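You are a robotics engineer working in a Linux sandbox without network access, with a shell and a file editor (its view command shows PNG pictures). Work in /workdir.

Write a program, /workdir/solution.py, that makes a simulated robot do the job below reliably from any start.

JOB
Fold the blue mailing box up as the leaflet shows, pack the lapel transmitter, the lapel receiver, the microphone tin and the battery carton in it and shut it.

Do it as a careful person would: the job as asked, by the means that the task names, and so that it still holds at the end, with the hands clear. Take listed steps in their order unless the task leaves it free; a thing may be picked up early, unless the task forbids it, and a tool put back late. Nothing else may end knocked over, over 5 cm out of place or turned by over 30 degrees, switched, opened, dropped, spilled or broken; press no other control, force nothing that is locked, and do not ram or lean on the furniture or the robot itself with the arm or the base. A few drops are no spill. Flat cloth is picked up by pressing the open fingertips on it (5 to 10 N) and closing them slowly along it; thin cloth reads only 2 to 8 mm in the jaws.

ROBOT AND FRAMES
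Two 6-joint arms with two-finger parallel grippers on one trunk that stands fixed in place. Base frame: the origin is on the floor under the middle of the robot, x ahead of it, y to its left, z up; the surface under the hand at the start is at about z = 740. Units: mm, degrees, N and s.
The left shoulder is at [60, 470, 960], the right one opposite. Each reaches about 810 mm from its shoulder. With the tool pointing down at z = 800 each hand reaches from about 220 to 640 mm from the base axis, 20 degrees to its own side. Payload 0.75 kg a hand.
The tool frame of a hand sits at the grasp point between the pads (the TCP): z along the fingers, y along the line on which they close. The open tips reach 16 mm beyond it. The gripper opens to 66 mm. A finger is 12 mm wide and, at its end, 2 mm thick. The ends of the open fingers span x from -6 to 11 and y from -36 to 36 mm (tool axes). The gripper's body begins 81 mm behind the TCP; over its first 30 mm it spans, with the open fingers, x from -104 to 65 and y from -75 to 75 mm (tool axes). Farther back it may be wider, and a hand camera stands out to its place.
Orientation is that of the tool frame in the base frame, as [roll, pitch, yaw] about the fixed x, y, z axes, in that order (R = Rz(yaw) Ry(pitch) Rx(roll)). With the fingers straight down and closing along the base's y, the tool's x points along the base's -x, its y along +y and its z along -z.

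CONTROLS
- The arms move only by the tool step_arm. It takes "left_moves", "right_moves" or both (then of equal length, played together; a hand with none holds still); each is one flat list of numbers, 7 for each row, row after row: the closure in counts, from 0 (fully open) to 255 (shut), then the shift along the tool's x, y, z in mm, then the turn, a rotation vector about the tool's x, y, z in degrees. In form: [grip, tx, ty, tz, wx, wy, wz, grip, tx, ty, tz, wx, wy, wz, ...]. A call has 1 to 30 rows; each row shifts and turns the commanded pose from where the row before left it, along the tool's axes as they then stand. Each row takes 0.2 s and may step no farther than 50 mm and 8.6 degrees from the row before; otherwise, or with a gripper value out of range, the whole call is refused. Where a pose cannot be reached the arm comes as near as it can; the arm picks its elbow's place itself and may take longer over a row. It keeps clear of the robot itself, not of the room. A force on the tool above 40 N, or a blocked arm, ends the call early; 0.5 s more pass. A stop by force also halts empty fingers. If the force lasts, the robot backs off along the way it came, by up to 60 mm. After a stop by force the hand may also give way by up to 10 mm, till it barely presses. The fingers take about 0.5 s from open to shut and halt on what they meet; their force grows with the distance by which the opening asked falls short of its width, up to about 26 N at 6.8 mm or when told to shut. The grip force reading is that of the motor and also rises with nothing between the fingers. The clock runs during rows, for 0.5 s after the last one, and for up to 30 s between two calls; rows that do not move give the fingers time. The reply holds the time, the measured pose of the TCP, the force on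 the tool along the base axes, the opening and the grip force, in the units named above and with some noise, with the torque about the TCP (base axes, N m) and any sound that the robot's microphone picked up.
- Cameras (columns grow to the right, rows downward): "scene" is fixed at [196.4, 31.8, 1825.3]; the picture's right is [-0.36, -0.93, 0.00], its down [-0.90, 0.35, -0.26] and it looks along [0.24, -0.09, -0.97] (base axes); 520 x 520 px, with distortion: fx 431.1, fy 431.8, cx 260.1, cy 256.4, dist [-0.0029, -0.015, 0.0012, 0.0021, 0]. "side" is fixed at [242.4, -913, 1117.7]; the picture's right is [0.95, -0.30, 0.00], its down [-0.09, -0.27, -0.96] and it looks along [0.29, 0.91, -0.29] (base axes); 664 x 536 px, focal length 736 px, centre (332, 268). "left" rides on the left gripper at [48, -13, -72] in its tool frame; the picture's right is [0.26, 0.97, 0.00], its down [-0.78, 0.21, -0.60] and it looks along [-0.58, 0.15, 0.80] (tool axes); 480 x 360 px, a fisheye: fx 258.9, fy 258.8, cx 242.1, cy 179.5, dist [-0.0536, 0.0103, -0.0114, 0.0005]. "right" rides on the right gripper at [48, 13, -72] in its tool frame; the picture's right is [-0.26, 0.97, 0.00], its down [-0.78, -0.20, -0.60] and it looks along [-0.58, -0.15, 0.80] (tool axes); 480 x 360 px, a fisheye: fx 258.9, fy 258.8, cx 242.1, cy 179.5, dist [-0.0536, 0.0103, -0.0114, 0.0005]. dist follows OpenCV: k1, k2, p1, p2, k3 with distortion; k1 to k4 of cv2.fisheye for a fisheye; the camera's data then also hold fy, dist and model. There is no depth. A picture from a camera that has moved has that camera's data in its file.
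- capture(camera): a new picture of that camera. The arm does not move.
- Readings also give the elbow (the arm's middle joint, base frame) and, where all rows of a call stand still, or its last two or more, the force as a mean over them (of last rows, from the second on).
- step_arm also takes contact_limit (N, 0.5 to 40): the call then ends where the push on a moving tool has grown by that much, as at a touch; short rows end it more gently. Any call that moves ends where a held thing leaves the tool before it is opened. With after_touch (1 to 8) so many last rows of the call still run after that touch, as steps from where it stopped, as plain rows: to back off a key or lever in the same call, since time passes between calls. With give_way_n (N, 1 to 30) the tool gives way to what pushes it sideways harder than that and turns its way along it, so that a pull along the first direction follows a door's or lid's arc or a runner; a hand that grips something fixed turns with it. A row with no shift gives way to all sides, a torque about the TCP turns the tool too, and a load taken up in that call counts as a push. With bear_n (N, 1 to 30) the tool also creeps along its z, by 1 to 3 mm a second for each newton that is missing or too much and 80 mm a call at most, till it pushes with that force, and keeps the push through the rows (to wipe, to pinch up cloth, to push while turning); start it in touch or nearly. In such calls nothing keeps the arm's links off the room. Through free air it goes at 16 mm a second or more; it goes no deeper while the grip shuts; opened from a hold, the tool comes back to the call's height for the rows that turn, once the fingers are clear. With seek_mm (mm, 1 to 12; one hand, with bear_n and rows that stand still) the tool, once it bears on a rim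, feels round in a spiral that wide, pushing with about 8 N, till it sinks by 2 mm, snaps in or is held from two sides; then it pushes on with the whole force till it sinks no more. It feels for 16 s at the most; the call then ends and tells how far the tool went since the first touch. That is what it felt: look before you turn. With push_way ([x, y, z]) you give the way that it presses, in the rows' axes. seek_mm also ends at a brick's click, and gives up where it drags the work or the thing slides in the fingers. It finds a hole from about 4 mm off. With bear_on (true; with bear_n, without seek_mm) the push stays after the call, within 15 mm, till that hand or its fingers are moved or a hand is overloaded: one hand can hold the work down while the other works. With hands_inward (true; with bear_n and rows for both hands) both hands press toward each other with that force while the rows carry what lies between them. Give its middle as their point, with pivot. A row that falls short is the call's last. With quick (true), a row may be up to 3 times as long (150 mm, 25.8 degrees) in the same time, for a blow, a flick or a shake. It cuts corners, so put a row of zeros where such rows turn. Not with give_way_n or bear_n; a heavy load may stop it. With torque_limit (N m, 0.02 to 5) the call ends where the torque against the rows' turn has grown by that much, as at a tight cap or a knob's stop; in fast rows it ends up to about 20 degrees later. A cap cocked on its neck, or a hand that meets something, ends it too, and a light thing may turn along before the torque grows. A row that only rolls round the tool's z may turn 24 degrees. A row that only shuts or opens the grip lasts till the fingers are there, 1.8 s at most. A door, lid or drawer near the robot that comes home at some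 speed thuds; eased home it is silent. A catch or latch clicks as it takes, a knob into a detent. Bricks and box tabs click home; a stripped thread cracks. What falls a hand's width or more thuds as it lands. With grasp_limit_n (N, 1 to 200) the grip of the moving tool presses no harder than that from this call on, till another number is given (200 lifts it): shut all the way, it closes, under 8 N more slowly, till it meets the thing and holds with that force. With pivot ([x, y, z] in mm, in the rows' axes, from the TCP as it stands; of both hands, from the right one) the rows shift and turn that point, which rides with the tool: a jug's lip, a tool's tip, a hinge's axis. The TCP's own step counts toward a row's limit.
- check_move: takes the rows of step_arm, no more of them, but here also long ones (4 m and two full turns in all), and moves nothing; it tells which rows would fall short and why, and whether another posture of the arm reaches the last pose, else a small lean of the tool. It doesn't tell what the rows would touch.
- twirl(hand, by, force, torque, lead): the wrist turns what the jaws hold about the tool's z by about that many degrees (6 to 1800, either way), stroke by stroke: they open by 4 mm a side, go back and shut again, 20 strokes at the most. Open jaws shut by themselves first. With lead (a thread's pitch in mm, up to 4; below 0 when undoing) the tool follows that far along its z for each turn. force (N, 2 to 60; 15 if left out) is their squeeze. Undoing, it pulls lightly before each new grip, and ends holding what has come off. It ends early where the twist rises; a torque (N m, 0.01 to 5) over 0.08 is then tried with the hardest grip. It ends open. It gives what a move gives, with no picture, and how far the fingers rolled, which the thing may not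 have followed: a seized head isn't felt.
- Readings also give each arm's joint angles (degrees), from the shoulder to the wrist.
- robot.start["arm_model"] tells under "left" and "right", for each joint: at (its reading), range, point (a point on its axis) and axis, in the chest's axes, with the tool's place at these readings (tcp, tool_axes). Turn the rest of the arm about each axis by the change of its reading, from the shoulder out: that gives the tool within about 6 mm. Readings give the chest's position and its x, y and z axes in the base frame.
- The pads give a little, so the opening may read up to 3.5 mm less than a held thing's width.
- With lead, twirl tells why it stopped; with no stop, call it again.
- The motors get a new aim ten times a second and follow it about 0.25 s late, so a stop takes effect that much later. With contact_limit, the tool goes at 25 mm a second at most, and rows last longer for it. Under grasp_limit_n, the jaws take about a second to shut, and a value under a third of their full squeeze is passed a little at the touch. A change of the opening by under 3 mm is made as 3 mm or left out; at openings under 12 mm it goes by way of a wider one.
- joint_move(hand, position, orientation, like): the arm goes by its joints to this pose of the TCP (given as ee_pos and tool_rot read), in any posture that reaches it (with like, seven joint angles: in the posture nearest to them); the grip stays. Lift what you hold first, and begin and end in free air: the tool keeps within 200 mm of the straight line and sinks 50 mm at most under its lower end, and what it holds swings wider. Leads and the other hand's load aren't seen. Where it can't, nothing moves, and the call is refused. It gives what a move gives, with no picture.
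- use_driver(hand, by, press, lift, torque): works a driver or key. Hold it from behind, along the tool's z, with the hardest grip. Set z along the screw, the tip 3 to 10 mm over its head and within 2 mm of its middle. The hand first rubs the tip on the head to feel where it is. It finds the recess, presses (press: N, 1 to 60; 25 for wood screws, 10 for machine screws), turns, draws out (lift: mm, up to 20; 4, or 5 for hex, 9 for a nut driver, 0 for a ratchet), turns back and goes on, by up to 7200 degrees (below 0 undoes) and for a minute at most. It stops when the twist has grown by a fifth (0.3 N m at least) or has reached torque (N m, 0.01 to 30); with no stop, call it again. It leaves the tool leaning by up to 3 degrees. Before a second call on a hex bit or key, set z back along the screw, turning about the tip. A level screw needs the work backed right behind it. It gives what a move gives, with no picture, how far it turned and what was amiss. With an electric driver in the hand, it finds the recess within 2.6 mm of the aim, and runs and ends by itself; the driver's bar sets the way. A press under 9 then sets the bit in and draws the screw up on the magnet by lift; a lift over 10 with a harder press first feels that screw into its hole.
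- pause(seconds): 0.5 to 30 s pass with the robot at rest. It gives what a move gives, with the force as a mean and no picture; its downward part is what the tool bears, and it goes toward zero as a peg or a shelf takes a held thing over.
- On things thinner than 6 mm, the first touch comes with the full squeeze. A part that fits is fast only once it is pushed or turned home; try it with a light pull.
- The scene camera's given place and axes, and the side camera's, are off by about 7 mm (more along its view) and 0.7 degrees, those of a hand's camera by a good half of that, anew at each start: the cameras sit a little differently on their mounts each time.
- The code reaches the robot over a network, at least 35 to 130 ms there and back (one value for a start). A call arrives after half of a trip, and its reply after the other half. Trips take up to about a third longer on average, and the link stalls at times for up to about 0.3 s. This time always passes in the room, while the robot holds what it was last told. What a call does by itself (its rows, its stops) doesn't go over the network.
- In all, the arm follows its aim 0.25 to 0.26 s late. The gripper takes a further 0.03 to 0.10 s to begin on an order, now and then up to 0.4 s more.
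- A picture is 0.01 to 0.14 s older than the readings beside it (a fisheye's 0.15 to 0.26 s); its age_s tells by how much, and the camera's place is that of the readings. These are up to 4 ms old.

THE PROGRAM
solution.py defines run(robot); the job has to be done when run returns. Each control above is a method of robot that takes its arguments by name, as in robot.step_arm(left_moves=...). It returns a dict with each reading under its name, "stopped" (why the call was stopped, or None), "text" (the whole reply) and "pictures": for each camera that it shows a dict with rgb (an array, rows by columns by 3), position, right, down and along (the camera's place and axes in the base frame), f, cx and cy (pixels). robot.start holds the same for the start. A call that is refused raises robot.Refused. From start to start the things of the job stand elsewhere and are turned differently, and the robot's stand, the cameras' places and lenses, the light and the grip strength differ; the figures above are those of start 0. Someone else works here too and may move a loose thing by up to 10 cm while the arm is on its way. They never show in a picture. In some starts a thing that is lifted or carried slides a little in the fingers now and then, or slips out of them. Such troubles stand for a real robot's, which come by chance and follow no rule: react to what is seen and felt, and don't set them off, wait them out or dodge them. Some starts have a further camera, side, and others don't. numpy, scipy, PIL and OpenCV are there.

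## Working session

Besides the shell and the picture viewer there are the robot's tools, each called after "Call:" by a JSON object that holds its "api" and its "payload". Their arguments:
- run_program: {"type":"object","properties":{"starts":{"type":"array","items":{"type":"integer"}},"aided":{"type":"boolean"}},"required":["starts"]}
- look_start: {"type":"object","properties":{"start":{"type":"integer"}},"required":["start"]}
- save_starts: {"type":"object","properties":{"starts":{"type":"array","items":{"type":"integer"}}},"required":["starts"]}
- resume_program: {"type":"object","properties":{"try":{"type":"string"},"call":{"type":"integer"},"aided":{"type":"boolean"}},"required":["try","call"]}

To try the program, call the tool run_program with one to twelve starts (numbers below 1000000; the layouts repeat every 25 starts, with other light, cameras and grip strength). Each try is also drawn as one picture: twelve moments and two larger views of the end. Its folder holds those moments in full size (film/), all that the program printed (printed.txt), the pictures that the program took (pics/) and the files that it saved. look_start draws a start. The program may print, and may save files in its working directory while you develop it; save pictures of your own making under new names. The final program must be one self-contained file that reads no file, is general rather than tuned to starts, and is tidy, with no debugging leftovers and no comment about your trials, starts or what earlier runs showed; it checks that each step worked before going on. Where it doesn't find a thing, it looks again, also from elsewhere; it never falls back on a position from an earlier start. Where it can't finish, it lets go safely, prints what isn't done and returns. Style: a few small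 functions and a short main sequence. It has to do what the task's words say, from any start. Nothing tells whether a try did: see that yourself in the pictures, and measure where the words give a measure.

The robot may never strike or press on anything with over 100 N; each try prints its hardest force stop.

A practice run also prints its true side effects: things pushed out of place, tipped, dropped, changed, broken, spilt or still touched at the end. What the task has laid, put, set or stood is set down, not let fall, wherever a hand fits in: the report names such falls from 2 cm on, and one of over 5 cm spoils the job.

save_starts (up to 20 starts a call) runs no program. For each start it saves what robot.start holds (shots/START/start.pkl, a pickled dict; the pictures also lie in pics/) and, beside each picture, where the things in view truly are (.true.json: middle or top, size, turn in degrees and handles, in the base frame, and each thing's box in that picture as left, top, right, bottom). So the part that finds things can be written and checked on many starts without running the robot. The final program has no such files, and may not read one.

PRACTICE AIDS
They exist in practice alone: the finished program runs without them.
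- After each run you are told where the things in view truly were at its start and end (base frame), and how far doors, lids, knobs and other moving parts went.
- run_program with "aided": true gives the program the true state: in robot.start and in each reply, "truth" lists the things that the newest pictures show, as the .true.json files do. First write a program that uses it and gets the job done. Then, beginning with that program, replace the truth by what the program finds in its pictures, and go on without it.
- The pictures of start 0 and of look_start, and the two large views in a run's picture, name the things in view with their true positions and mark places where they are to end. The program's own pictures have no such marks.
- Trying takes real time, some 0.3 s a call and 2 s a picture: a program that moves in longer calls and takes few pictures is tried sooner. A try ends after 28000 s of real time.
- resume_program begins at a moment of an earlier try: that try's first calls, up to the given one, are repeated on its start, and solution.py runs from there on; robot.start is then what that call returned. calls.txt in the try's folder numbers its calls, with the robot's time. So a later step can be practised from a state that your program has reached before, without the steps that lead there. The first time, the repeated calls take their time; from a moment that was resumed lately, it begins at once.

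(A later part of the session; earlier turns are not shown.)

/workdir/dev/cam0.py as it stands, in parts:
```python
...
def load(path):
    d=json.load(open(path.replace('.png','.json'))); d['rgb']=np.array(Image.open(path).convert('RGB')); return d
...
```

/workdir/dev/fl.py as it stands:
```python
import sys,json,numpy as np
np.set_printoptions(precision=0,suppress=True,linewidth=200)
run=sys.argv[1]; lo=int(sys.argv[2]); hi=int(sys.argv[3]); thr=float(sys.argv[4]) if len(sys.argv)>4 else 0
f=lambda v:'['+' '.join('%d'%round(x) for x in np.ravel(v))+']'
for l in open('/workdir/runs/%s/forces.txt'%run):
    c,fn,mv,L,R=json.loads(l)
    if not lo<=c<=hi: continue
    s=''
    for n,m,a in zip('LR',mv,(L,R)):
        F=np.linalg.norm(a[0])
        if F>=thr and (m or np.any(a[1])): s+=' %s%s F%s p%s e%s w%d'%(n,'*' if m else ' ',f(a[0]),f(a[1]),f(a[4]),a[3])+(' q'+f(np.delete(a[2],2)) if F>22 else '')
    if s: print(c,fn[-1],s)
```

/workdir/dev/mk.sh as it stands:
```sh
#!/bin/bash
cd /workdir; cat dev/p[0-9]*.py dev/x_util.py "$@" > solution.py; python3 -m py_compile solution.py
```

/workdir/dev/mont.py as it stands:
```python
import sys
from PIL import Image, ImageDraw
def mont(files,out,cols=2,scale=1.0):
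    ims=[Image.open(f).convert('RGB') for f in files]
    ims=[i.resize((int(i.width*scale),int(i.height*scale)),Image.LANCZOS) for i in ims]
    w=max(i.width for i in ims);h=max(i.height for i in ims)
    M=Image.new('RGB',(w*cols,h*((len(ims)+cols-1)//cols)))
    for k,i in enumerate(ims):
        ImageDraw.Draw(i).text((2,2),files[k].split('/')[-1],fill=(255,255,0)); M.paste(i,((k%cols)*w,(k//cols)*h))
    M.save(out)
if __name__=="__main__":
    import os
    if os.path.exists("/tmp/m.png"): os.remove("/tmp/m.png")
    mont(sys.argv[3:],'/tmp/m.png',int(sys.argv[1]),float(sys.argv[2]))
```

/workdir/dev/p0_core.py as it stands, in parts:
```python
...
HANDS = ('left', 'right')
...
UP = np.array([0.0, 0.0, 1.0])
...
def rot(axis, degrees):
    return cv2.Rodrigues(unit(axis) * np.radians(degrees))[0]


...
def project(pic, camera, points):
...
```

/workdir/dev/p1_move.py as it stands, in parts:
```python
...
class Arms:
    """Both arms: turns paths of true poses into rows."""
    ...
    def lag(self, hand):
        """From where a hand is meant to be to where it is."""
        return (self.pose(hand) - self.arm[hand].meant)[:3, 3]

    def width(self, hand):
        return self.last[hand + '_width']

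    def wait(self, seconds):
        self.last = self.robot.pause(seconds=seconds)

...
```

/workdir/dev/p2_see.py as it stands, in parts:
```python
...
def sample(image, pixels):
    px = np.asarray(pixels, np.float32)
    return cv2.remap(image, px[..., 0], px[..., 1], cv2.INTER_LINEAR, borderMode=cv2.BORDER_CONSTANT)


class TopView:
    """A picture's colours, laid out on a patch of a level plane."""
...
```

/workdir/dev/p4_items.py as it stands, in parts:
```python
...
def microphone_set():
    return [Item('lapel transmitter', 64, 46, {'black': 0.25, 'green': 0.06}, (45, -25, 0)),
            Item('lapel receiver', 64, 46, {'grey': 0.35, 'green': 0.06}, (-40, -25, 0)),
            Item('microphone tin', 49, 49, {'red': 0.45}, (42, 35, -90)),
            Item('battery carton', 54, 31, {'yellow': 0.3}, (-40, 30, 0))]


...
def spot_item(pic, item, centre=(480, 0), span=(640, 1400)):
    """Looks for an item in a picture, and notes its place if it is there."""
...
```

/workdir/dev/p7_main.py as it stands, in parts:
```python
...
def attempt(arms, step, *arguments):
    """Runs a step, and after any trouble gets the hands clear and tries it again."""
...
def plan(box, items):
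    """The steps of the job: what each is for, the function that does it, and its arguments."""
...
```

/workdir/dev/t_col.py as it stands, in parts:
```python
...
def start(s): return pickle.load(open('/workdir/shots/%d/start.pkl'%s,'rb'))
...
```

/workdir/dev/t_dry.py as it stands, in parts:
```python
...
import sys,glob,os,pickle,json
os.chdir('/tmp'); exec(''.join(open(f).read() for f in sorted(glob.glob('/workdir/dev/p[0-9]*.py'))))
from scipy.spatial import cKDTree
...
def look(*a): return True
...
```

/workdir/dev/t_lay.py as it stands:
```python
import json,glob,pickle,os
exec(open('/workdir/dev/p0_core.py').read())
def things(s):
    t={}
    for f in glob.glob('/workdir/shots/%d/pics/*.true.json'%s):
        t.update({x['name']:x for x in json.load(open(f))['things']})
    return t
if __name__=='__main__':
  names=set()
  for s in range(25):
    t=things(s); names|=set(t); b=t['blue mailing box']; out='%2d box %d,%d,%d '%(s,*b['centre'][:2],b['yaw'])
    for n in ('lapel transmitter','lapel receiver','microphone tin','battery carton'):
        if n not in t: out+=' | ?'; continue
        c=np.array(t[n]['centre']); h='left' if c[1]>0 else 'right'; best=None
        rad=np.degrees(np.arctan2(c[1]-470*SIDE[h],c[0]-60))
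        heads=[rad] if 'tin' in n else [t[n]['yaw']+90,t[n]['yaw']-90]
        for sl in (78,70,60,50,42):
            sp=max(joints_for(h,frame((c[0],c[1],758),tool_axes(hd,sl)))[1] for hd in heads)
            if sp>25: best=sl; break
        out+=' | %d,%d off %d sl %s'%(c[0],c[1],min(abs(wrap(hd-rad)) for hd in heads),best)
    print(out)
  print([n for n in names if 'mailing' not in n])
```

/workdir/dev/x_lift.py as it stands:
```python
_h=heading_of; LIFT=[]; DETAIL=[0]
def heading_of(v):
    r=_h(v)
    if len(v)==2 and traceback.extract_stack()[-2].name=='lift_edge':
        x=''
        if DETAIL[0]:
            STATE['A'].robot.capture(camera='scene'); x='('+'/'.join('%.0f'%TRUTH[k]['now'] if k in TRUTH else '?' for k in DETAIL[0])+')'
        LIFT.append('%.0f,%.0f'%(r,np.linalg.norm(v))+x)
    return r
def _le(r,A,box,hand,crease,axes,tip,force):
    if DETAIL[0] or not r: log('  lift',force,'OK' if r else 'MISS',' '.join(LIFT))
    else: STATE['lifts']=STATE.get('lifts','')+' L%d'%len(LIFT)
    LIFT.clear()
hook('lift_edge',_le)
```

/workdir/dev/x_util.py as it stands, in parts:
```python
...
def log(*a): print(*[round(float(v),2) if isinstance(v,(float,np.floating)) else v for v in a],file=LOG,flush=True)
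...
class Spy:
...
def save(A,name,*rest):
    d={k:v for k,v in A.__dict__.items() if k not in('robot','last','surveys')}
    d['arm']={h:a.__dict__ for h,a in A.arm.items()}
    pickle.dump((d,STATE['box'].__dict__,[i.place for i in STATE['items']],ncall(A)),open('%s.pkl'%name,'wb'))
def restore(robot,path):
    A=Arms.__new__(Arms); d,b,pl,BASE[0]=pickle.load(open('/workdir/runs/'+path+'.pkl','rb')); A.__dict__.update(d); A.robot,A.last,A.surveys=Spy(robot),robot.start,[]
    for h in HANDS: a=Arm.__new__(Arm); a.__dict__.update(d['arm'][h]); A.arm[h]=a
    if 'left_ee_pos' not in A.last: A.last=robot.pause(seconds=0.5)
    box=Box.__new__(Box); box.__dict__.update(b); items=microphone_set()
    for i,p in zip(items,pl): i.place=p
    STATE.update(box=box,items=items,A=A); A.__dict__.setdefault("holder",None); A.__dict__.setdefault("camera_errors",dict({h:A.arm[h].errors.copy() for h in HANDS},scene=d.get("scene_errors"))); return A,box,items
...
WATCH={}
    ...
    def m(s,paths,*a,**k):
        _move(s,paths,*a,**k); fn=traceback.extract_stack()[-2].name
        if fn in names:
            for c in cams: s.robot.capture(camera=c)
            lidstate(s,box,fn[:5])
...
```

Call:
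{"api": "resume_program", "payload": {"try": "092_start18", "call": 375, "aided": true}}

```text
start 18: the program crashed; ended at 826 s after 1 calls; force stops 0; side effects: none; picture: runs/102_start18/film.png
truly, at the start (base frame, mm): blue mailing box middle [438.0, 66.0, 741.0], turned -6.0 degrees; lapel transmitter middle [564.0, -338.0, 750.0], turned -118.0 degrees; blue mailing box inside top [439.0, 68.0, 743.0], turned -6.0 degrees; lapel receiver middle [270.0, -272.0, 750.0], turned -46.0 degrees; microphone tin middle [294.0, 415.0, 749.0], turned -38.0 degrees; battery carton middle [497.0, 513.0, 748.0], turned -133.0 degrees; blue mailing box lid middle [462.0, 276.0, 741.0], turned to 0.0 degrees (shut 90.0, open 0.0); blue mailing box lid flap middle [473.0, 374.0, 741.0], turned to 0.0 degrees (shut 90.0, open 0.0); blue mailing box left lid wing middle [345.0, 292.0, 741.0], turned to 0.0 degrees (shut 90.0, open 0.0); blue mailing box back wall middle [450.0, 174.0, 741.0], turned to -0.0 degrees (shut 90.0, open 0.0); blue mailing box right lid wing middle [579.0, 266.0, 741.0], turned to 0.0 degrees (shut 90.0, open 0.0); blue mailing box left back ear middle [323.0, 187.0, 741.0], turned to 0.0 degrees (shut 90.0, open 0.0); blue mailing box left front ear middle [299.0, -27.0, 741.0], turned to -0.0 degrees (shut 90.0, open 0.0); blue mailing box right back ear middle [578.0, 159.0, 741.0], turned to 0.0 degrees (shut 90.0, open 0.0); blue mailing box inner wall middle [420.0, -101.0, 741.0], turned to -0.0 degrees (shut 90.0, open 0.0); blue mailing box wall top middle [423.0, -71.0, 741.0], turned to -0.0 degrees (shut 90.0, open 0.0)
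truly, at the end (base frame, mm): blue mailing box middle [425.0, -133.0, 741.0], turned 0.0 degrees; lapel transmitter middle [442.0, -444.0, 750.0], turned -129.0 degrees; blue mailing box inside top [425.0, -132.0, 743.0], turned 0.0 degrees; lapel receiver middle [388.0, -533.0, 750.0], turned -91.0 degrees; microphone tin middle [410.0, 441.0, 749.0], turned -24.0 degrees; battery carton middle [497.0, 513.0, 748.0], turned -133.0 degrees; blue mailing box left front ear middle [353.0, -212.0, 768.0], turned to 89.6 degrees (shut 90.0, open 0.0); blue mailing box wall top middle [425.0, -212.0, 795.0], turned to 89.3 degrees (shut 90.0, open 0.0); blue mailing box front wall middle [425.0, -215.0, 768.0], turned to 89.5 degrees (shut 90.0, open 0.0); blue mailing box inner wall middle [425.0, -208.0, 769.0], turned to 89.9 degrees (shut 90.0, open 0.0); blue mailing box left side middle [324.0, -133.0, 768.0], turned to 89.5 degrees (shut 90.0, open 0.0); blue mailing box lid flap middle [425.0, 176.0, 749.0], turned to 0.8 degrees (shut 90.0, open 0.0); blue mailing box right front ear middle [498.0, -212.0, 768.0], turned to 89.6 degrees (shut 90.0, open 0.0); blue mailing box left lid wing middle [327.0, 81.0, 766.0], turned to 86.4 degrees (shut 90.0, open 0.0)
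truly, parts that move: blue mailing box lid turns from 90 (shut) to 0 (open) degrees: 0 at the start, -0.5 to 7.7 on the way, -0.1 at the end; blue mailing box lid flap turns from 90 (shut) to 0 (open) degrees: 0 at the start, 0 to 1.1 on the way, 0.8 at the end; blue mailing box left lid wing turns from 90 (shut) to 0 (open) degrees: 0 at the start, 0 to 145.3 on the way, 86.4 at the end; blue mailing box back wall turns from 90 (shut) to 0 (open) degrees: -0 at the start, -0.1 to 85.8 on the way, 1.8 at the end; blue mailing box right lid wing turns from 90 (shut) to 0 (open) degrees: 0 at the start, 0 to 159.7 on the way, 88 at the end; blue mailing box left back ear turns from 90 (shut) to 0 (open) degrees: 0 at the start, -68.6 to 152.2 on the way, 86.4 at the end; blue mailing box left front ear turns from 90 (shut) to 0 (open) degrees: -0 at the start, -68.6 to 151.1 on the way, 89.6 at the end; blue mailing box right back ear turns from 90 (shut) to 0 (open) degrees: 0 at the start, -71 to 151.4 on the way, 85.7 at the end
Traceback (most recent call last):
  File "solution.py", line 1704, in run
    attempt(A,*plan(box,items)[14][1:])
    ~~~~~~~^^^^^^^^^^^^^^^^^^^^^^^^^^^^
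  File "solution.py", line 1652, in attempt
    return _attempt(arms,logged,*a)
  File "solution.py", line 1534, in attempt
    return step(arms, *arguments)
  File "solution.py", line 1647, in logged
    if 'box' in STATE: save(arms,'c%d'%n)
                       ~~~~^^^^^^^^^^^^^^
  File "solution.py", line 1632, in save
    pickle.dump((d,STATE['box'].__dict__,[i.place for i in STATE['items']],ncall(A)),open('%s.pkl'%name,'wb'))
    ~~~~~~~~~~~^^^^^^^^^^^^^^^^^^^^^^^^^^^^^^^^^^^^^^^^^^^^^^^^^^^^^^^^^^^^^^^^^^^^^^^^^^^^^^^^^^^^^^^^^^^^^^^
AttributeError: Can't get local object 'run.<locals>.fa'
```

```bash
cd /workdir; cat > dev/e5.py <<'E'
def run(robot):
    A,box,items=restore(robot,'092_start18/c375')
    for h in HANDS: A.arm[h].adrift=True
    def st(tag): log(tag,*[x for h in HANDS for x in (h,A.lag(h),np.array(A.last[h+'_contact_force']),A.width(h),'|')])
    A.wait(0.5); st('start')
    _fa=Arms.find_aim
    def fa(A,h):
        st('before '+h); t=A.last['clock']; _fa(A,h); st('after %.1f '%(A.last['clock']-t)+h)
    Arms.find_aim=fa; WATCH.update(pry=['scene'],fold_over=['scene','left','right']); DETAIL[0]=['lid flap']
    attempt(A,*plan(box,items)[14][1:])
E
dev/mk.sh dev/x_lift.py dev/e5.py
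```

```text
(no output)
```

Call:
{"api": "resume_program", "payload": {"try": "092_start18", "call": 375, "aided": true}}

```text
start 18: the program ran to its end; ended at 891 s after 50 calls; force stops 0; side effects: none; picture: runs/103_start18/film.png
truly, at the start (base frame, mm): blue mailing box middle [438.0, 66.0, 741.0], turned -6.0 degrees; lapel transmitter middle [564.0, -338.0, 750.0], turned -118.0 degrees; blue mailing box inside top [439.0, 68.0, 743.0], turned -6.0 degrees; lapel receiver middle [270.0, -272.0, 750.0], turned -46.0 degrees; microphone tin middle [294.0, 415.0, 749.0], turned -38.0 degrees; battery carton middle [497.0, 513.0, 748.0], turned -133.0 degrees; blue mailing box lid middle [462.0, 276.0, 741.0], turned to 0.0 degrees (shut 90.0, open 0.0); blue mailing box lid flap middle [473.0, 374.0, 741.0], turned to 0.0 degrees (shut 90.0, open 0.0); blue mailing box left lid wing middle [345.0, 292.0, 741.0], turned to 0.0 degrees (shut 90.0, open 0.0); blue mailing box back wall middle [450.0, 174.0, 741.0], turned to -0.0 degrees (shut 90.0, open 0.0); blue mailing box right lid wing middle [579.0, 266.0, 741.0], turned to 0.0 degrees (shut 90.0, open 0.0); blue mailing box left back ear middle [323.0, 187.0, 741.0], turned to 0.0 degrees (shut 90.0, open 0.0); blue mailing box left front ear middle [299.0, -27.0, 741.0], turned to -0.0 degrees (shut 90.0, open 0.0); blue mailing box right back ear middle [578.0, 159.0, 741.0], turned to 0.0 degrees (shut 90.0, open 0.0); blue mailing box inner wall middle [420.0, -101.0, 741.0], turned to -0.0 degrees (shut 90.0, open 0.0); blue mailing box wall top middle [423.0, -71.0, 741.0], turned to -0.0 degrees (shut 90.0, open 0.0)
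truly, at the end (base frame, mm): blue mailing box middle [434.0, -140.0, 741.0], turned 2.0 degrees; lapel transmitter middle [442.0, -444.0, 750.0], turned -129.0 degrees; blue mailing box inside top [434.0, -138.0, 743.0], turned 2.0 degrees; lapel receiver middle [388.0, -533.0, 750.0], turned -91.0 degrees; microphone tin middle [410.0, 441.0, 749.0], turned -24.0 degrees; battery carton middle [497.0, 513.0, 748.0], turned -133.0 degrees; blue mailing box wall top middle [437.0, -218.0, 795.0], turned to 89.2 degrees (shut 90.0, open 0.0); blue mailing box front wall middle [437.0, -222.0, 768.0], turned to 89.5 degrees (shut 90.0, open 0.0); blue mailing box inner wall middle [437.0, -214.0, 769.0], turned to 90.0 degrees (shut 90.0, open 0.0); blue mailing box left side middle [333.0, -143.0, 768.0], turned to 89.5 degrees (shut 90.0, open 0.0); blue mailing box lid flap middle [425.0, 158.0, 768.0], turned to 61.4 degrees (shut 90.0, open 0.0); blue mailing box left lid wing middle [329.0, 71.0, 767.0], turned to 86.3 degrees (shut 90.0, open 0.0)
truly, parts that move: blue mailing box lid turns from 90 (shut) to 0 (open) degrees: 0 at the start, -0.1 to 0.1 on the way, -0 at the end; blue mailing box lid flap turns from 90 (shut) to 0 (open) degrees: 0 at the start, 0 to 123.6 on the way, 61.4 at the end; blue mailing box left lid wing turns from 90 (shut) to 0 (open) degrees: 0 at the start, 0 to 86.4 on the way, 86.3 at the end; blue mailing box back wall turns from 90 (shut) to 0 (open) degrees: -0 at the start, -0 to 2 on the way, 2 at the end; blue mailing box right lid wing turns from 90 (shut) to 0 (open) degrees: 0 at the start, 0 to 88 on the way, 88 at the end; blue mailing box left back ear turns from 90 (shut) to 0 (open) degrees: 0 at the start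, 0 to 86.4 on the way, 86.3 at the end; blue mailing box left front ear turns from 90 (shut) to 0 (open) degrees: -0 at the start, -0 to -0 on the way, -0 at the end; blue mailing box right back ear turns from 90 (shut) to 0 (open) degrees: 0 at the start, 0 to 85.7 on the way, 85.7 at the end
```

```bash
cd /workdir; cat runs/103_start18/log.txt | sed -e 's/ Fw=.*side=[0-9]*//; s/RFear.*//' | cut -c1-200
```

```text
start left [-1.6  1.7 -0.8] [ 2.1 -0.5 -0.2] 66.0 | right [-0.6 -4.4 -0. ] [3.8 1.7 1.5] 0.0 |
> 376 raise_flap
before left left [-1.6  1.7 -0.8] [ 2.1 -0.5 -0.2] 66.0 | right [-0.6 -4.4 -0. ] [3.8 1.7 1.5] 0.0 |
after 0.8 left left [-1.8  1.8 -1.2] [5.  0.7 1.4] 66.0 | right [-0.7 -4.4 -0.1] [4.2 1.8 0.4] 0.0 |
before right left [-1.8  1.8 -1.2] [5.  0.7 1.4] 66.0 | right [-0.7 -4.4 -0.1] [4.2 1.8 0.4] 0.0 |
after 0.7 right left [-1.9  1.8 -1.4] [4.2 2.1 1.5] 66.0 | right [-1.2 -2.5 -1. ] [ 4.  -1.9  2.6] 0.0 |
  fit scene [ 425.4 -132.     0.5] err [0.4 1.  0.5]  | 
  drag [ 425.4 -132.     0.5] -> [ 416. -135.    0.]
before left left [-2.9 -0.5 -2.2] [ 5.1 -1.6  0.9] 0.0 | right [-0.2  0.4 -0.3] [5.9 1.1 2. ] 0.0 |
after 0.8 left left [-2.9  1.  -2.3] [ 0.4 -1.5 -0.1] 0.0 | right [-0.4  0.2 -0.4] [6.1 1.3 1.4] 0.0 |
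before right left [-2.9  1.  -2.3] [ 0.4 -1.5 -0.1] 0.0 | right [-0.4  0.2 -0.4] [6.1 1.3 1.4] 0.0 |
after 0.9 right left [-2.9  1.1 -2.3] [ 0.6 -2.   0.3] 0.0 | right [-1.  -1.3 -0.4] [5.9 1.8 0.7] 0.0 |
  fit scene [ 421.2 -134.1    0.2] err [0.2 0.9 0.5]  | 
  fit scene [ 421.4 -134.2    0.4] err [0.4 0.8 0.7]  | 
# 392 pry w [66.0] [421.0, -135.0] 0.0 inw=90 LBear=86 Lwing=86 Lside=90 RBear=86 Rwing=88 Rside=90
# 394 pry w [66.0, 0.0] [426.0, -137.0] 0.0 tilt 1 inw=90 LBear=86 Lwing=86 Lside=90 flap=2 RBear=86 Rwing=88 Rside=90
  lift 19 OK 4,41(5) 7,41(8) 11,41(11) 15,41(15) 20,41(20) 26,41(25)
# 409 pry w [66.0, 0.0] [434.0, -140.0] 2.0 tilt 2 inw=90 LBear=86 Lwing=86 Lside=90 flap=8 RBear=86 Rwing=88 Rside=90
  fit scene [ 435.2 -138.4    2.9] err [1.2 1.6 1. ]  | 
# 414 fold_over w [41.0, 0.0] [434.0, -140.0] 2.0 tilt 2 inw=90 LBear=86 Lwing=86 Lside=90 flap=124 RBear=86 Rwing=88 Rside=90 wtop=89
# 418 fold_over w [66.0, 0.0] [434.0, -140.0] 2.0 tilt 2 inw=90 LBear=86 Lwing=86 Lside=90 flap=62 RBear=86 Rwing=88 Rside=90 wtop=89
before left left [-2.  -0.6 -2.2] [ 5.1 -1.3 -0.4] 66.0 | right [ 1.9 -1.6 -0.3] [ 3.4  2.9 18.5] 0.0 |
after 0.8 left left [-2.8  0.2 -2.7] [ 3.5 -1.5 -1.9] 66.0 | right [ 1.9 -1.6 -0.3] [ 2.9  2.7 18.4] 0.0 |
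before right left [-3.2  0.3 -2.6] [ 2.6 -0.5 -0.8] 66.0 | right [-0.3  0.8 -1.1] [6.4 1.  1.4] 0.0 |
after 0.8 right left [-3.2  0.4 -2.6] [ 4.2 -0.2 -1.2] 66.0 | right [-1.  -0.1 -1.1] [5.  1.4 1.9] 0.0 |
  fit scene [ 434.7 -139.3    2.2] err [0.7 0.7 0.3]  | 
< ok 33s d0 [434.0, -140.0] 2.0 flap=61 wtop=89
```

```bash
cd /workdir; ls shots | tr '\n' ' '; ls dev; ls runs/092_start10/pics | head -8; grep -n "NOT FOUND\|spot" runs/092_start1[08]/log.txt runs/092_start16/log.txt | cut -c1-150 | head -50
```

```text
0 1 10 11 12 13 14 15 16 17 18 19 2 20 21 22 23 24 3 4 5 6 7 8 9 base0.py
c1.py
cam0.py
e1.py
e2.py
e3.py
e4.py
e5.py
ed.py
fl.py
last.sh
lg.sh
lg2.sh
mk.sh
mont.py
old
old2
old3
old4
old5
old6
p0_core.py
p1_move.py
p2_see.py
p3_calib.py
p4_items.py
p5_fold.py
p6_shut.py
p7_main.py
pries.py
t_ba.py
t_ba2.py
t_cal2.py
t_calib.py
t_check.py
t_col.py
t_dry.py
t_lay.py
t_outline.py
t_see.py
t_sysid.py
t_sysid2.py
t_top.py
x_ear.py
x_lift.py
x_pry.py
x_roll.py
x_tab.py
x_util.py
000_left.json
000_left.png
000_right.json
000_right.png
000_scene.json
000_scene.png
000_side.json
000_side.png
runs/092_start10/log.txt:11:  spot scene receiver 0.36 NOT FOUND  
runs/092_start10/log.txt:14:  spot scene receiver 0.36 NOT FOUND  
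runs/092_start10/log.txt:45:  spot scene receiver 0.36 NOT FOUND  
runs/092_start10/log.txt:49:  spot scene receiver 0.36 NOT FOUND  
runs/092_start10/log.txt:50:  spot left receiver 0.32 NOT FOUND  
runs/092_start18/log.txt:11:  spot scene receiver 0.44 NOT FOUND  
runs/092_start18/log.txt:14:  spot scene receiver 0.44 NOT FOUND  
runs/092_start18/log.txt:46:  spot scene receiver 0.44 NOT FOUND  
runs/092_start18/log.txt:50:  spot scene receiver 0.44 NOT FOUND  
runs/092_start18/log.txt:51:  spot left receiver 0.30 NOT FOUND  
runs/092_start18/log.txt:52:  spot right receiver 0.55 [ 388. -533.   -3.] err [ 0.  0. -2.]
runs/092_start18/log.txt:53:  spot right receiver 0.72 [ 387. -530.   -3.] err [-1.  3. -2.]
runs/092_start16/log.txt:49:  spot scene transmitter 0.44 NOT FOUND  
runs/092_start16/log.txt:52:  spot scene transmitter 0.42 NOT FOUND  
runs/092_start16/log.txt:56:  spot scene transmitter 0.37 NOT FOUND  
runs/092_start16/log.txt:57:  spot scene receiver 0.65 [443. -10.   3.] err [83.  3.  4.]
runs/092_start16/log.txt:61:  spot scene transmitter 0.36 NOT FOUND  
runs/092_start16/log.txt:62:  spot scene receiver 0.62 [443. -10.   3.] err [83.  3.  4.]
runs/092_start16/log.txt:63:  spot scene tin 0.74 [443.   50.  -47.6] err [-1.  6.  0.]
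```

Call:
{"api": "save_starts", "payload": {"starts": [100,101,102,103,104,105,106,107,108,109,110,111,112,113,114,115,116,117,118,119]}}

```text
shots/100: start.pkl, pics/000_scene.true.json, pics/000_right.true.json, pics/000_left.true.json, pics/000_side.true.json
shots/101: start.pkl, pics/000_scene.true.json, pics/000_right.true.json, pics/000_left.true.json, pics/000_side.true.json
shots/102: start.pkl, pics/000_scene.true.json, pics/000_right.true.json, pics/000_left.true.json, pics/000_side.true.json
shots/103: start.pkl, pics/000_scene.true.json, pics/000_right.true.json, pics/000_left.true.json, pics/000_side.true.json
shots/104: start.pkl, pics/000_scene.true.json, pics/000_right.true.json, pics/000_left.true.json, pics/000_side.true.json
shots/105: start.pkl, pics/000_scene.true.json, pics/000_right.true.json, pics/000_left.true.json, pics/000_side.true.json
shots/106: start.pkl, pics/000_scene.true.json, pics/000_right.true.json, pics/000_left.true.json, pics/000_side.true.json
shots/107: start.pkl, pics/000_scene.true.json, pics/000_right.true.json, pics/000_left.true.json, pics/000_side.true.json
shots/108: start.pkl, pics/000_scene.true.json, pics/000_right.true.json, pics/000_left.true.json, pics/000_side.true.json
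shots/109: start.pkl, pics/000_scene.true.json, pics/000_right.true.json, pics/000_left.true.json, pics/000_side.true.json
shots/110: start.pkl, pics/000_scene.true.json, pics/000_right.true.json, pics/000_left.true.json, pics/000_side.true.json
shots/111: start.pkl, pics/000_scene.true.json, pics/000_right.true.json, pics/000_left.true.json, pics/000_side.true.json
shots/112: start.pkl, pics/000_scene.true.json, pics/000_right.true.json, pics/000_left.true.json, pics/000_side.true.json
shots/113: start.pkl, pics/000_scene.true.json, pics/000_right.true.json, pics/000_left.true.json, pics/000_side.true.json
shots/114: start.pkl, pics/000_scene.true.json, pics/000_right.true.json, pics/000_left.true.json, pics/000_side.true.json
shots/115: start.pkl, pics/000_scene.true.json, pics/000_right.true.json, pics/000_left.true.json, pics/000_side.true.json
shots/116: start.pkl, pics/000_scene.true.json, pics/000_right.true.json, pics/000_left.true.json, pics/000_side.true.json
shots/117: start.pkl, pics/000_scene.true.json, pics/000_right.true.json, pics/000_left.true.json, pics/000_side.true.json
shots/118: start.pkl, pics/000_scene.true.json, pics/000_right.true.json, pics/000_left.true.json, pics/000_side.true.json
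shots/119: start.pkl, pics/000_scene.true.json, pics/000_right.true.json, pics/000_left.true.json, pics/000_side.true.json
```

```bash
cd /workdir; cat dev/t_col.py | head -50; ls shots/10 shots/10/pics; python3 -c "
import json
print(json.load(open('runs/092_start10/pics/000_scene.json')))
import glob
print(open(glob.glob('shots/10/pics/*scene.true.json')[0]).read()[:900])"
```

```text
import json,glob,pickle,os,sys
exec(open('/workdir/dev/t_lay.py').read().split("if __name__")[0])
from PIL import Image
def start(s): return pickle.load(open('/workdir/shots/%d/start.pkl'%s,'rb'))
def rect(pic,cam,x0,x1,y0,y1,z,mm):
    X,Y=np.meshgrid(np.arange(x1,x0,-mm),np.arange(y1,y0,-mm),indexing='ij')
    px=project(pic,cam,np.stack([X,Y,np.full_like(X,z)],-1)).astype(np.float32)
    return cv2.remap(pic['rgb'],px[...,0],px[...,1],cv2.INTER_LINEAR)
if __name__=='__main__':
    ims=[]
    for s in range(25):
        p=start(s)['pictures']['scene']; ims.append(rect(p,camera_pose(p),130.,950,-780.,780,740,4.))
    ims+= [ims[0]*0]*3
    Image.fromarray(np.vstack([np.hstack(ims[i:i+4]) for i in range(0,28,4)])).save('/tmp/m.png')
shots/10:
pics
start.pkl

shots/10/pics:
000_left.json
000_left.png
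000_left.true.json
000_right.json
000_right.png
000_right.true.json
000_scene.json
000_scene.png
000_scene.true.json
000_side.json
000_side.png
000_side.true.json
{'position': [50.3, 53.4, 2129.0], 'right': [-0.1156, -0.9933, 0.0], 'down': [-0.9505, 0.1107, -0.2905], 'along': [0.2885, -0.0336, -0.9569], 'f': 648.7, 'cx': 260.1, 'cy': 256.4, 'fy': 649.8, 'dist': [-0.0029, -0.015, 0.0012, 0.0021, 0], 'model': 'radial', 'age_s': 0.048}
{"time_s": 0.0, "things": [{"name": "blue mailing box", "centre": [388.0, -31.0, 741.0], "size": [203.0, 163.0, 3.0], "yaw": 1.0, "tilt": 0, "foot_top_z": [740.0, 743.0], "box": [231, 240, 317, 339]}, {"name": "lapel transmitter", "centre": [514.0, -312.0, 750.0], "size": [46.0, 75.0, 20.0], "yaw": -90.0, "tilt": 0, "foot_top_z": [740.0, 760.0], "box": [377, 203, 403, 236]}, {"name": "blue mailing box inside", "top": [388.0, -30.0, 743.0], "size": [176.0, 126.0], "yaw": 1.0}, {"name": "lapel receiver", "centre": [383.0, -343.0, 750.0], "size": [46.0, 71.0, 20.0], "yaw": -22.0, "tilt": 0, "foot_top_z": [740.0, 760.0]}, {"name": "microphone tin", "centre": [565.0, 422.0, 749.0], "size": [49.0, 49.0, 19.0], "yaw": -160.0, "tilt": 0, "foot_top_z": [740.0, 759.0], "box": [52, 222, 75, 245]}, {"name": "battery carton", "centre": [548.0, 304.0, 748.0], "size": [31.0, 54.0, 17.0], "yaw": 34.0, "
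```

```bash
cd /workdir; cat > dev/t_items.py <<'E'
import glob,json,pickle,sys,os
src=''.join(open(f).read() for f in sorted(glob.glob('/workdir/dev/p[0-9]*.py'))); exec(src)
np.set_printoptions(precision=2,suppress=True,linewidth=200)
class R:
    def __init__(s,st): s.start=st
    def capture(s,camera): return s.start
def load(s):
    st=pickle.load(open('/workdir/shots/%d/start.pkl'%s,'rb')); A=Arms(R(st))
    tr={t['name']:t for t in json.load(open('/workdir/shots/%d/pics/000_scene.true.json'%s))['things']}
    return A,tr
def crop(pic,c,span=110,mm=1.0,z=750):
    X,Y=np.meshgrid(np.arange(c[0]+span/2,c[0]-span/2,-mm),np.arange(c[1]+span/2,c[1]-span/2,-mm),indexing='ij')
    return sample(pic['rgb'],project(pic,pic['camera'],np.stack([X,Y,np.full_like(X,z)],-1)))
STARTS=sorted(int(os.path.basename(d)) for d in glob.glob('/workdir/shots/*'))
if __name__=='__main__':
    from PIL import Image
    sc=[0]; _m=match_item
    def match_item(*a):
        r=_m(*a); sc[0]=r[0]; return r
    ims=[]
    for s in STARTS:
        A,tr=load(s); pic=look(A); out=[]
        for it in microphone_set():
            t=tr.get(it.name); ok=spot_item(pic,it)
            px=project(pic,pic['camera'],np.array([t['centre']])) if t else None
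            vis=t and sample(pic['colours']['seen'],px[None])[0,0]>0.5
            e=np.linalg.norm(it.place[:2]-t['centre'][:2]) if ok and t else -1
            if vis and (sc[0]<0.72 or e>22) or (not vis and ok and (e>22 or e<0)):
                out.append('%s %.2f e%d%s'%(it.name.split()[1],sc[0],e,'' if vis else ' hidden'))
                if t: im=crop(pic,t['centre']); cv2.putText(im,str(s),(2,12),0,0.45,(255,255,255)); ims.append(im)
        if out: print(s,*out,sep=' | ')
    ims+=[ims[0]*0]*(-len(ims)%8)
    Image.fromarray(np.vstack([np.hstack(ims[i:i+8]) for i in range(0,len(ims),8)])).save('/tmp/m.png')
E
time python3 dev/t_items.py
```

```text
1 | receiver 0.92 e26 | carton 0.50 e-1
2 | receiver 0.35 e-1 | tin 0.20 e-1
4 | receiver 0.83 e26
6 | transmitter 0.72 e25 | receiver 0.36 e-1 | carton 0.55 e-1
9 | tin 0.04 e-1
10 | transmitter 0.34 e-1
11 | transmitter 0.65 e12
12 | receiver 0.87 e30
13 | carton 0.55 e-1
14 | transmitter 0.75 e23 | receiver 0.72 e24 | carton 0.00 e-1
15 | transmitter 0.88 e23
16 | tin 0.49 e-1
18 | receiver 0.61 e7
19 | receiver 0.49 e-1 | carton 0.54 e-1
20 | receiver 0.56 e23 | tin 0.95 e23
23 | receiver 0.63 e8 | carton 0.47 e-1
24 | carton 0.69 e17
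102 | transmitter 0.46 e-1
103 | carton 0.44 e-1
108 | tin 0.97 e31
112 | transmitter 0.83 e25 | receiver 0.44 e-1 | carton 0.84 e29
113 | tin 0.94 e25 | carton 0.49 e-1
115 | tin 0.97 e26 | carton 0.00 e-1
116 | transmitter 0.82 e33 | tin 0.05 e-1 | carton 0.79 e30
117 | transmitter 0.45 e-1 | tin 0.95 e25 | carton 0.82 e23
real	0m43.958s
user	0m44.457s
sys	0m0.356s
```

View /tmp/m.png

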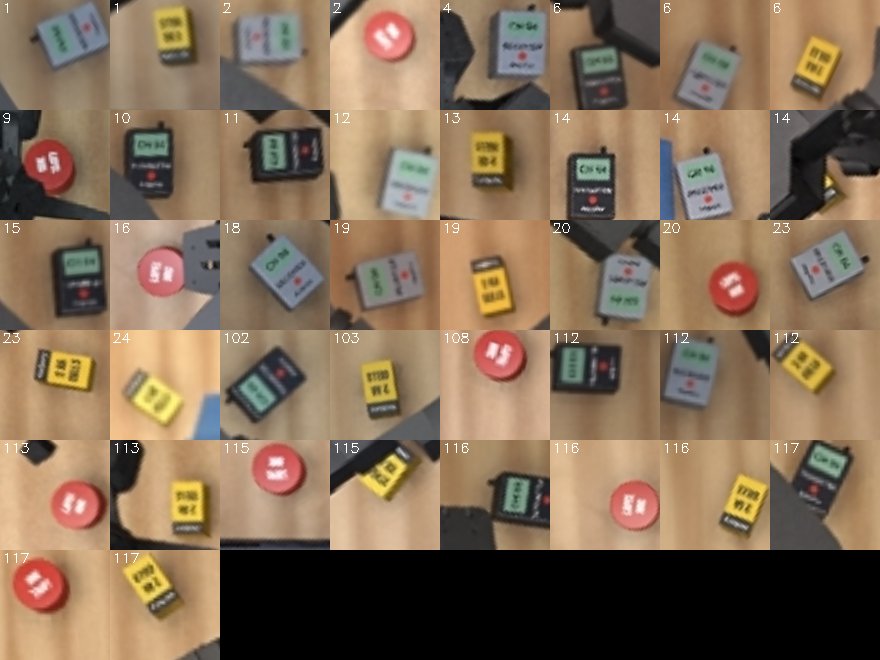

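```bash
cd /workdir; cat > dev/t_tint.py <<'E'
exec(open('/workdir/dev/t_items.py').read().split("if __name__")[0])
def tints(A,pic):
    v=np.log(cv2.GaussianBlur(pic['rgb'].astype(np.float32),(0,0),0.6)+8)-A.wood.get(pic['name'],(5.1,4.9,4.65))
    return np.stack([v[...,0]-v[...,1],v[...,2]-v[...,1],v[...,:2].mean(2)],-1).astype(np.float32)
rows={}
for s in STARTS:
    A,tr=load(s); pic=look(A); T=tints(A,pic)
    for it in microphone_set()[:2]:
        t=tr.get(it.name)
        if not t: continue
        it.colours={'thing':0.5}
        view=TopView(pic,t['centre'],(130,130),1.0,750); sc,pl=match_item(view,it,[t['yaw']+90],np.zeros(2))
        if sc<0.7: continue
        g=np.stack(np.meshgrid(np.arange(-32,33.),np.arange(-23,24.),[0]),-1).reshape(-1,3)@rot(UP,pl[2]).T+np.r_[pl[:2],750]
        px=project(pic,pic['camera'],g[None]); v=sample(T,px)[0]
        sh={c:sample(pic['colours'][c],px).mean() for c in ('grey','black','green','card','wood')}
        rows.setdefault(it.name,[]).append((s,*np.median(v,0),*np.percentile(v[:,2],[20,80]),*sh.values(),*A.wood['scene']))
for k,r in rows.items():
    print(k,'s red blue light l20 l80 | grey black green card wood | woodlog'); r=np.array(r)
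    r=r[np.argsort(r[:,6 if 'rec' in k else 7])]; print(r[:7]); print(r[-2:]); print(r.min(0),r.max(0),sep='\n')
E
python3 dev/t_tint.py
```

```text
lapel transmitter s red blue light l20 l80 | grey black green card wood | woodlog
[[  7.    -0.21   0.22  -0.56  -0.76  -0.31   0.21   0.37   0.23   0.     0.04   5.06   4.92   4.73]
 [109.    -0.2    0.25  -0.75  -1.03  -0.33   0.11   0.59   0.26   0.     0.05   5.     4.9    4.73]
 [ 14.    -0.19   0.22  -0.83  -1.01  -0.33   0.1    0.59   0.25   0.     0.05   5.26   5.05   4.8 ]
 [114.    -0.18   0.22  -0.8   -1.05  -0.34   0.1    0.6    0.27   0.     0.05   5.2    5.03   4.76]
 [  6.    -0.19   0.23  -0.74  -0.93  -0.38   0.16   0.6    0.28   0.     0.03   5.17   4.93   4.63]
 [113.    -0.17   0.2   -0.78  -1.06  -0.37   0.06   0.61   0.25   0.     0.08   5.27   5.08   4.82]
 [ 11.    -0.21   0.23  -1.01  -1.23  -0.46   0.08   0.62   0.26   0.     0.01   5.18   4.97   4.7 ]]
[[ 22.    -0.2    0.23  -0.97  -1.22  -0.47   0.04   0.72   0.22   0.     0.01   5.26   5.08   4.86]
 [116.    -0.2    0.21  -1.06  -1.3   -0.57   0.02   0.73   0.24   0.     0.01   5.31   5.12   4.85]]
[ 0.   -0.23  0.18 -1.06 -1.36 -0.57  0.    0.37  0.22  0.    0.01  5.    4.83  4.57]
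[119.    -0.17   0.26  -0.56  -0.76  -0.31   0.21   0.73   0.28   0.     0.08   5.48   5.31   5.06]
lapel receiver s red blue light l20 l80 | grey black green card wood | woodlog
[[ 16.    -0.22   0.23  -0.1   -0.25  -0.06   0.68   0.05   0.2    0.     0.04   5.25   5.09   4.93]
 [  4.    -0.22   0.27  -0.24  -0.42  -0.19   0.68   0.04   0.22   0.     0.01   5.24   5.08   4.88]
 [ 22.    -0.21   0.26  -0.13  -0.3   -0.09   0.69   0.03   0.2    0.     0.04   5.26   5.08   4.86]
 [ 14.    -0.21   0.28  -0.08  -0.29  -0.02   0.71   0.01   0.22   0.     0.02   5.26   5.05   4.8 ]
 [113.    -0.2    0.27  -0.08  -0.22  -0.02   0.71   0.     0.18   0.     0.04   5.27   5.08   4.82]
 [ 12.    -0.21   0.22  -0.17  -0.27  -0.12   0.71   0.     0.19   0.     0.04   5.43   5.26   5.01]
 [ 24.    -0.19   0.24  -0.28  -0.38  -0.22   0.71   0.     0.16   0.     0.06   5.47   5.26   4.96]]
[[17.   -0.23  0.29 -0.18 -0.34 -0.13  0.79  0.02  0.25  0.    0.01  5.14  4.97  4.72]
 [11.   -0.23  0.3  -0.2  -0.36 -0.15  0.79  0.02  0.23  0.    0.01  5.18  4.97  4.7 ]]
[ 1.   -0.23  0.22 -0.28 -0.42 -0.22  0.68  0.    0.15  0.    0.01  5.    4.83  4.57]
[119.    -0.19   0.3   -0.07  -0.22  -0.02   0.79   0.05   0.25   0.     0.06   5.47   5.26   5.01]
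```

```bash
cd /workdir; sed -n 5,16p runs/092_start10/log.txt | cut -c1-120; sed -n 5,16p runs/092_start18/log.txt | cut -c1-120; ls runs/092_start10/pics/*scene.png | sed -n '5,9p' | tr '\n' ' '; ls runs/092_start18/pics/*scene.png | tr '\n' ' ' | sed 's/runs.092_start18.pics.//g; s/_scene.png//g'; grep -n "capture" runs/092_start18/calls.txt | sed -n '18,24p'
```

```text
< ok 32s d0 [388.0, -31.0] 1.0 
> 34 clear_away lapel transmitter
< ok 12s d0 [388.0, -31.0] 1.0 
> 47 clear_away lapel receiver
< ok 11s d0 [388.0, -31.0] 1.0 
> 59 clear_away microphone tin
  spot scene receiver 0.36 NOT FOUND  
< ok 8s d0 [388.0, -31.0] 1.0 
> 71 clear_away battery carton
  spot scene receiver 0.36 NOT FOUND  
< ok 10s d0 [388.0, -31.0] 1.0 
> 83 survey_work_place
< ok 32s d0 [438.0, 66.0] -6.0 
> 34 clear_away lapel transmitter
< ok 12s d0 [438.0, 66.0] -6.0 
> 47 clear_away lapel receiver
< ok 13s d0 [438.0, 66.0] -6.0 
> 59 clear_away microphone tin
  spot scene receiver 0.44 NOT FOUND  
< ok 9s d0 [438.0, 66.0] -6.0 
> 71 clear_away battery carton
  spot scene receiver 0.44 NOT FOUND  
< ok 1s d0 [438.0, 66.0] -6.0 
> 72 survey_work_place
runs/092_start10/pics/044_scene.png runs/092_start10/pics/059_scene.png runs/092_start10/pics/075_scene.png runs/092_start10/pics/090_scene.png runs/092_start10/pics/104_scene.png 000 007 008 042 044 060 075 090 091 097 103 104 135 137 140 157 174 175 180 183 194 210 211 214 232 237 240 257 262 264 274 309 310 311 316 318 326 333 334 339 342 358 373 374 379 382 393 408 409 414 417 428 435 440 445 450 453 465 472 473 478 483 484 485 497 504 516 517 529 530 542 543 551 557 562 564 566 578 582 587 591 599 46:46 90.9 s capture
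48:48 94.0 s capture
50:50 98.1 s capture
58:58 112.4 s capture
60:60 115.2 s capture
62:62 119.2 s capture
70:70 133.5 s capture
```

```bash
cd /workdir; python3 dev/mont.py 2 1 runs/092_start10/pics/075_scene.png runs/092_start18/pics/075_scene.png
```

```text
(no output)
```

View /tmp/m.png

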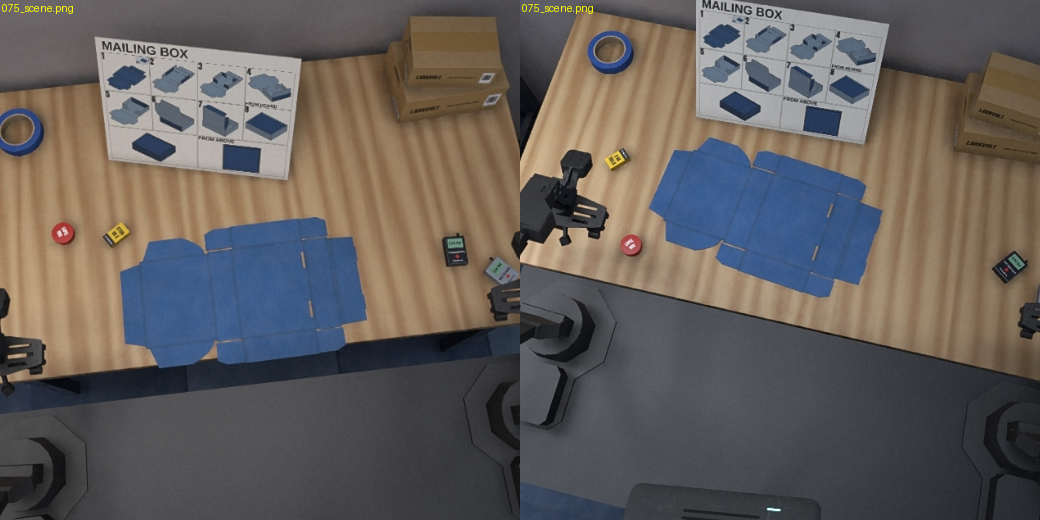

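```bash
cd /workdir; sed -n '/^> 59/,/^> 9/p' runs/092_start14/log.txt | cut -c1-160 | head -14; python3 dev/fl.py 092_start14 59 84 | cut -c1-120; sed -n '/pack lapel rec/,/pack micro/p' runs/092_start16/log.txt | cut -c1-140;  python3 dev/fl.py 092_start16 477 492 | cut -c1-120
```

```text
> 59 clear_away microphone tin
!! call 65 {'stopped in row 5 (left hand)': 'the held thing left the tool; the commanded pose is now the measured one'} stopped in row 5 (left hand): the held t
TROUBLE 67 Trouble('the microphone tin is not in the fingers') [467.0, 47.0] -178.0 
> 75 clear_away microphone tin
!! call 81 {'stopped in row 7 (left hand)': 'the held thing left the tool; the commanded pose is now the measured one'} stopped in row 7 (left hand): the held t
TROUBLE 83 Trouble('the microphone tin is not in the fingers') [467.0, 47.0] -178.0 
> 91 clear_away microphone tin
59 _tm  R* F[5 3 2] p[0 0 0] e[-2 0 -2] w66
61 _tm  L* F[-6 3 2] p[0 0 0] e[-2 -1 1] w66
63 _tm  L* F[-6 1 4] p[0 0 0] e[-1 1 2] w66
64 _tm  L* F[-6 3 4] p[0 0 0] e[1 1 2] w47
65 _tm  L* F[0 1 1] p[0 0 0] e[78 -51 1] w0
66 _tm  L* F[8 -1 -3] p[0 0 0] e[67 -45 -2] w0 R* F[1 0 -1] p[0 0 0] e[-4 -1 -2] w66
67 _tm  L* F[7 -1 -5] p[0 0 0] e[-1 0 -1] w0
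68 _tm  L* F[2 -1 -5] p[0 0 0] e[-1 -2 -2] w0
69 _tm  L* F[5 -3 0] p[0 0 0] e[-1 0 -2] w0
71 _tm  L* F[4 -1 0] p[0 0 0] e[-2 1 -2] w0
72 _tm  R* F[5 1 1] p[0 0 0] e[-2 0 0] w66
73 _tm  R* F[-4 -2 -3] p[0 0 0] e[-1 0 -1] w66
75 _tm  R* F[-3 -1 -3] p[0 0 0] e[-1 1 -2] w66
77 _tm  L* F[-8 2 2] p[0 0 0] e[0 -1 0] w66
79 _tm  L* F[-7 1 2] p[0 0 0] e[-1 -1 1] w66
80 _tm  L* F[-5 2 1] p[0 0 0] e[1 -1 1] w47
81 _tm  L* F[1 0 0] p[0 0 0] e[21 -17 1] w9
82 _tm  L* F[7 0 -4] p[0 0 0] e[20 -16 0] w0 R* F[-4 -1 -1] p[0 0 0] e[0 1 0] w66
83 _tm  L* F[7 -1 -4] p[0 0 0] e[-1 0 -1] w0
84 _tm  L* F[0 -1 -5] p[0 0 0] e[-1 1 -2] w0
> 477 pack lapel receiver
  spot scene transmitter 0.44 NOT FOUND  
TROUBLE 489 Trouble('something lies where the lapel receiver is to go') [406.0, 10.0] 179.0 Fw=90 inw=90 Lwing=88 flap=59 RBear=87 RFear=90 
> 493 pack lapel receiver
  spot scene transmitter 0.42 NOT FOUND  
  placed off [-6.  4.]
< ok 10s d0 [406.0, 10.0] 179.0 Fw=90 inw=90 LBear=85 LFear=90 Lwing=88 Lside=90 flap=59 RBear=87 RFear=90 Rwing=88 Rside=90 wtop=89
> 506 pack microphone tin
477 _tm  R* F[4 1 2] p[0 0 0] e[-1 0 0] w65
480 _tm  R* F[-6 2 -1] p[0 0 0] e[-1 1 1] w65
482 _tm  R* F[-5 1 3] p[0 0 0] e[-1 2 1] w65
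483 _tm  R* F[-4 2 4] p[0 0 0] e[0 3 1] w45
484 _tm  R* F[-6 -10 0] p[0 0 0] e[-6 1 1] w45
485 _tm  R* F[-2 -3 13] p[0 0 -2] e[-4 2 9] w45
486 _tm  R* F[6 -1 -4] p[0 0 0] e[-2 0 0] w45
487 _tm  R* F[-5 0 22] p[0 0 -2] e[0 -1 5] w45 q[-3 15 139 0 14 -2]
488 _tm  R* F[0 2 -1] p[0 0 0] e[-3 0 2] w56
489 _tm  R* F[-2 1 -4] p[0 0 0] e[-1 -1 2] w56
490 _tm  R* F[4 0 -3] p[0 0 0] e[0 0 2] w65
491 _tm  R* F[6 -1 0] p[0 0 0] e[-2 0 0] w65
492 _tm  L* F[6 1 0] p[0 0 0] e[-2 1 -1] w0
```

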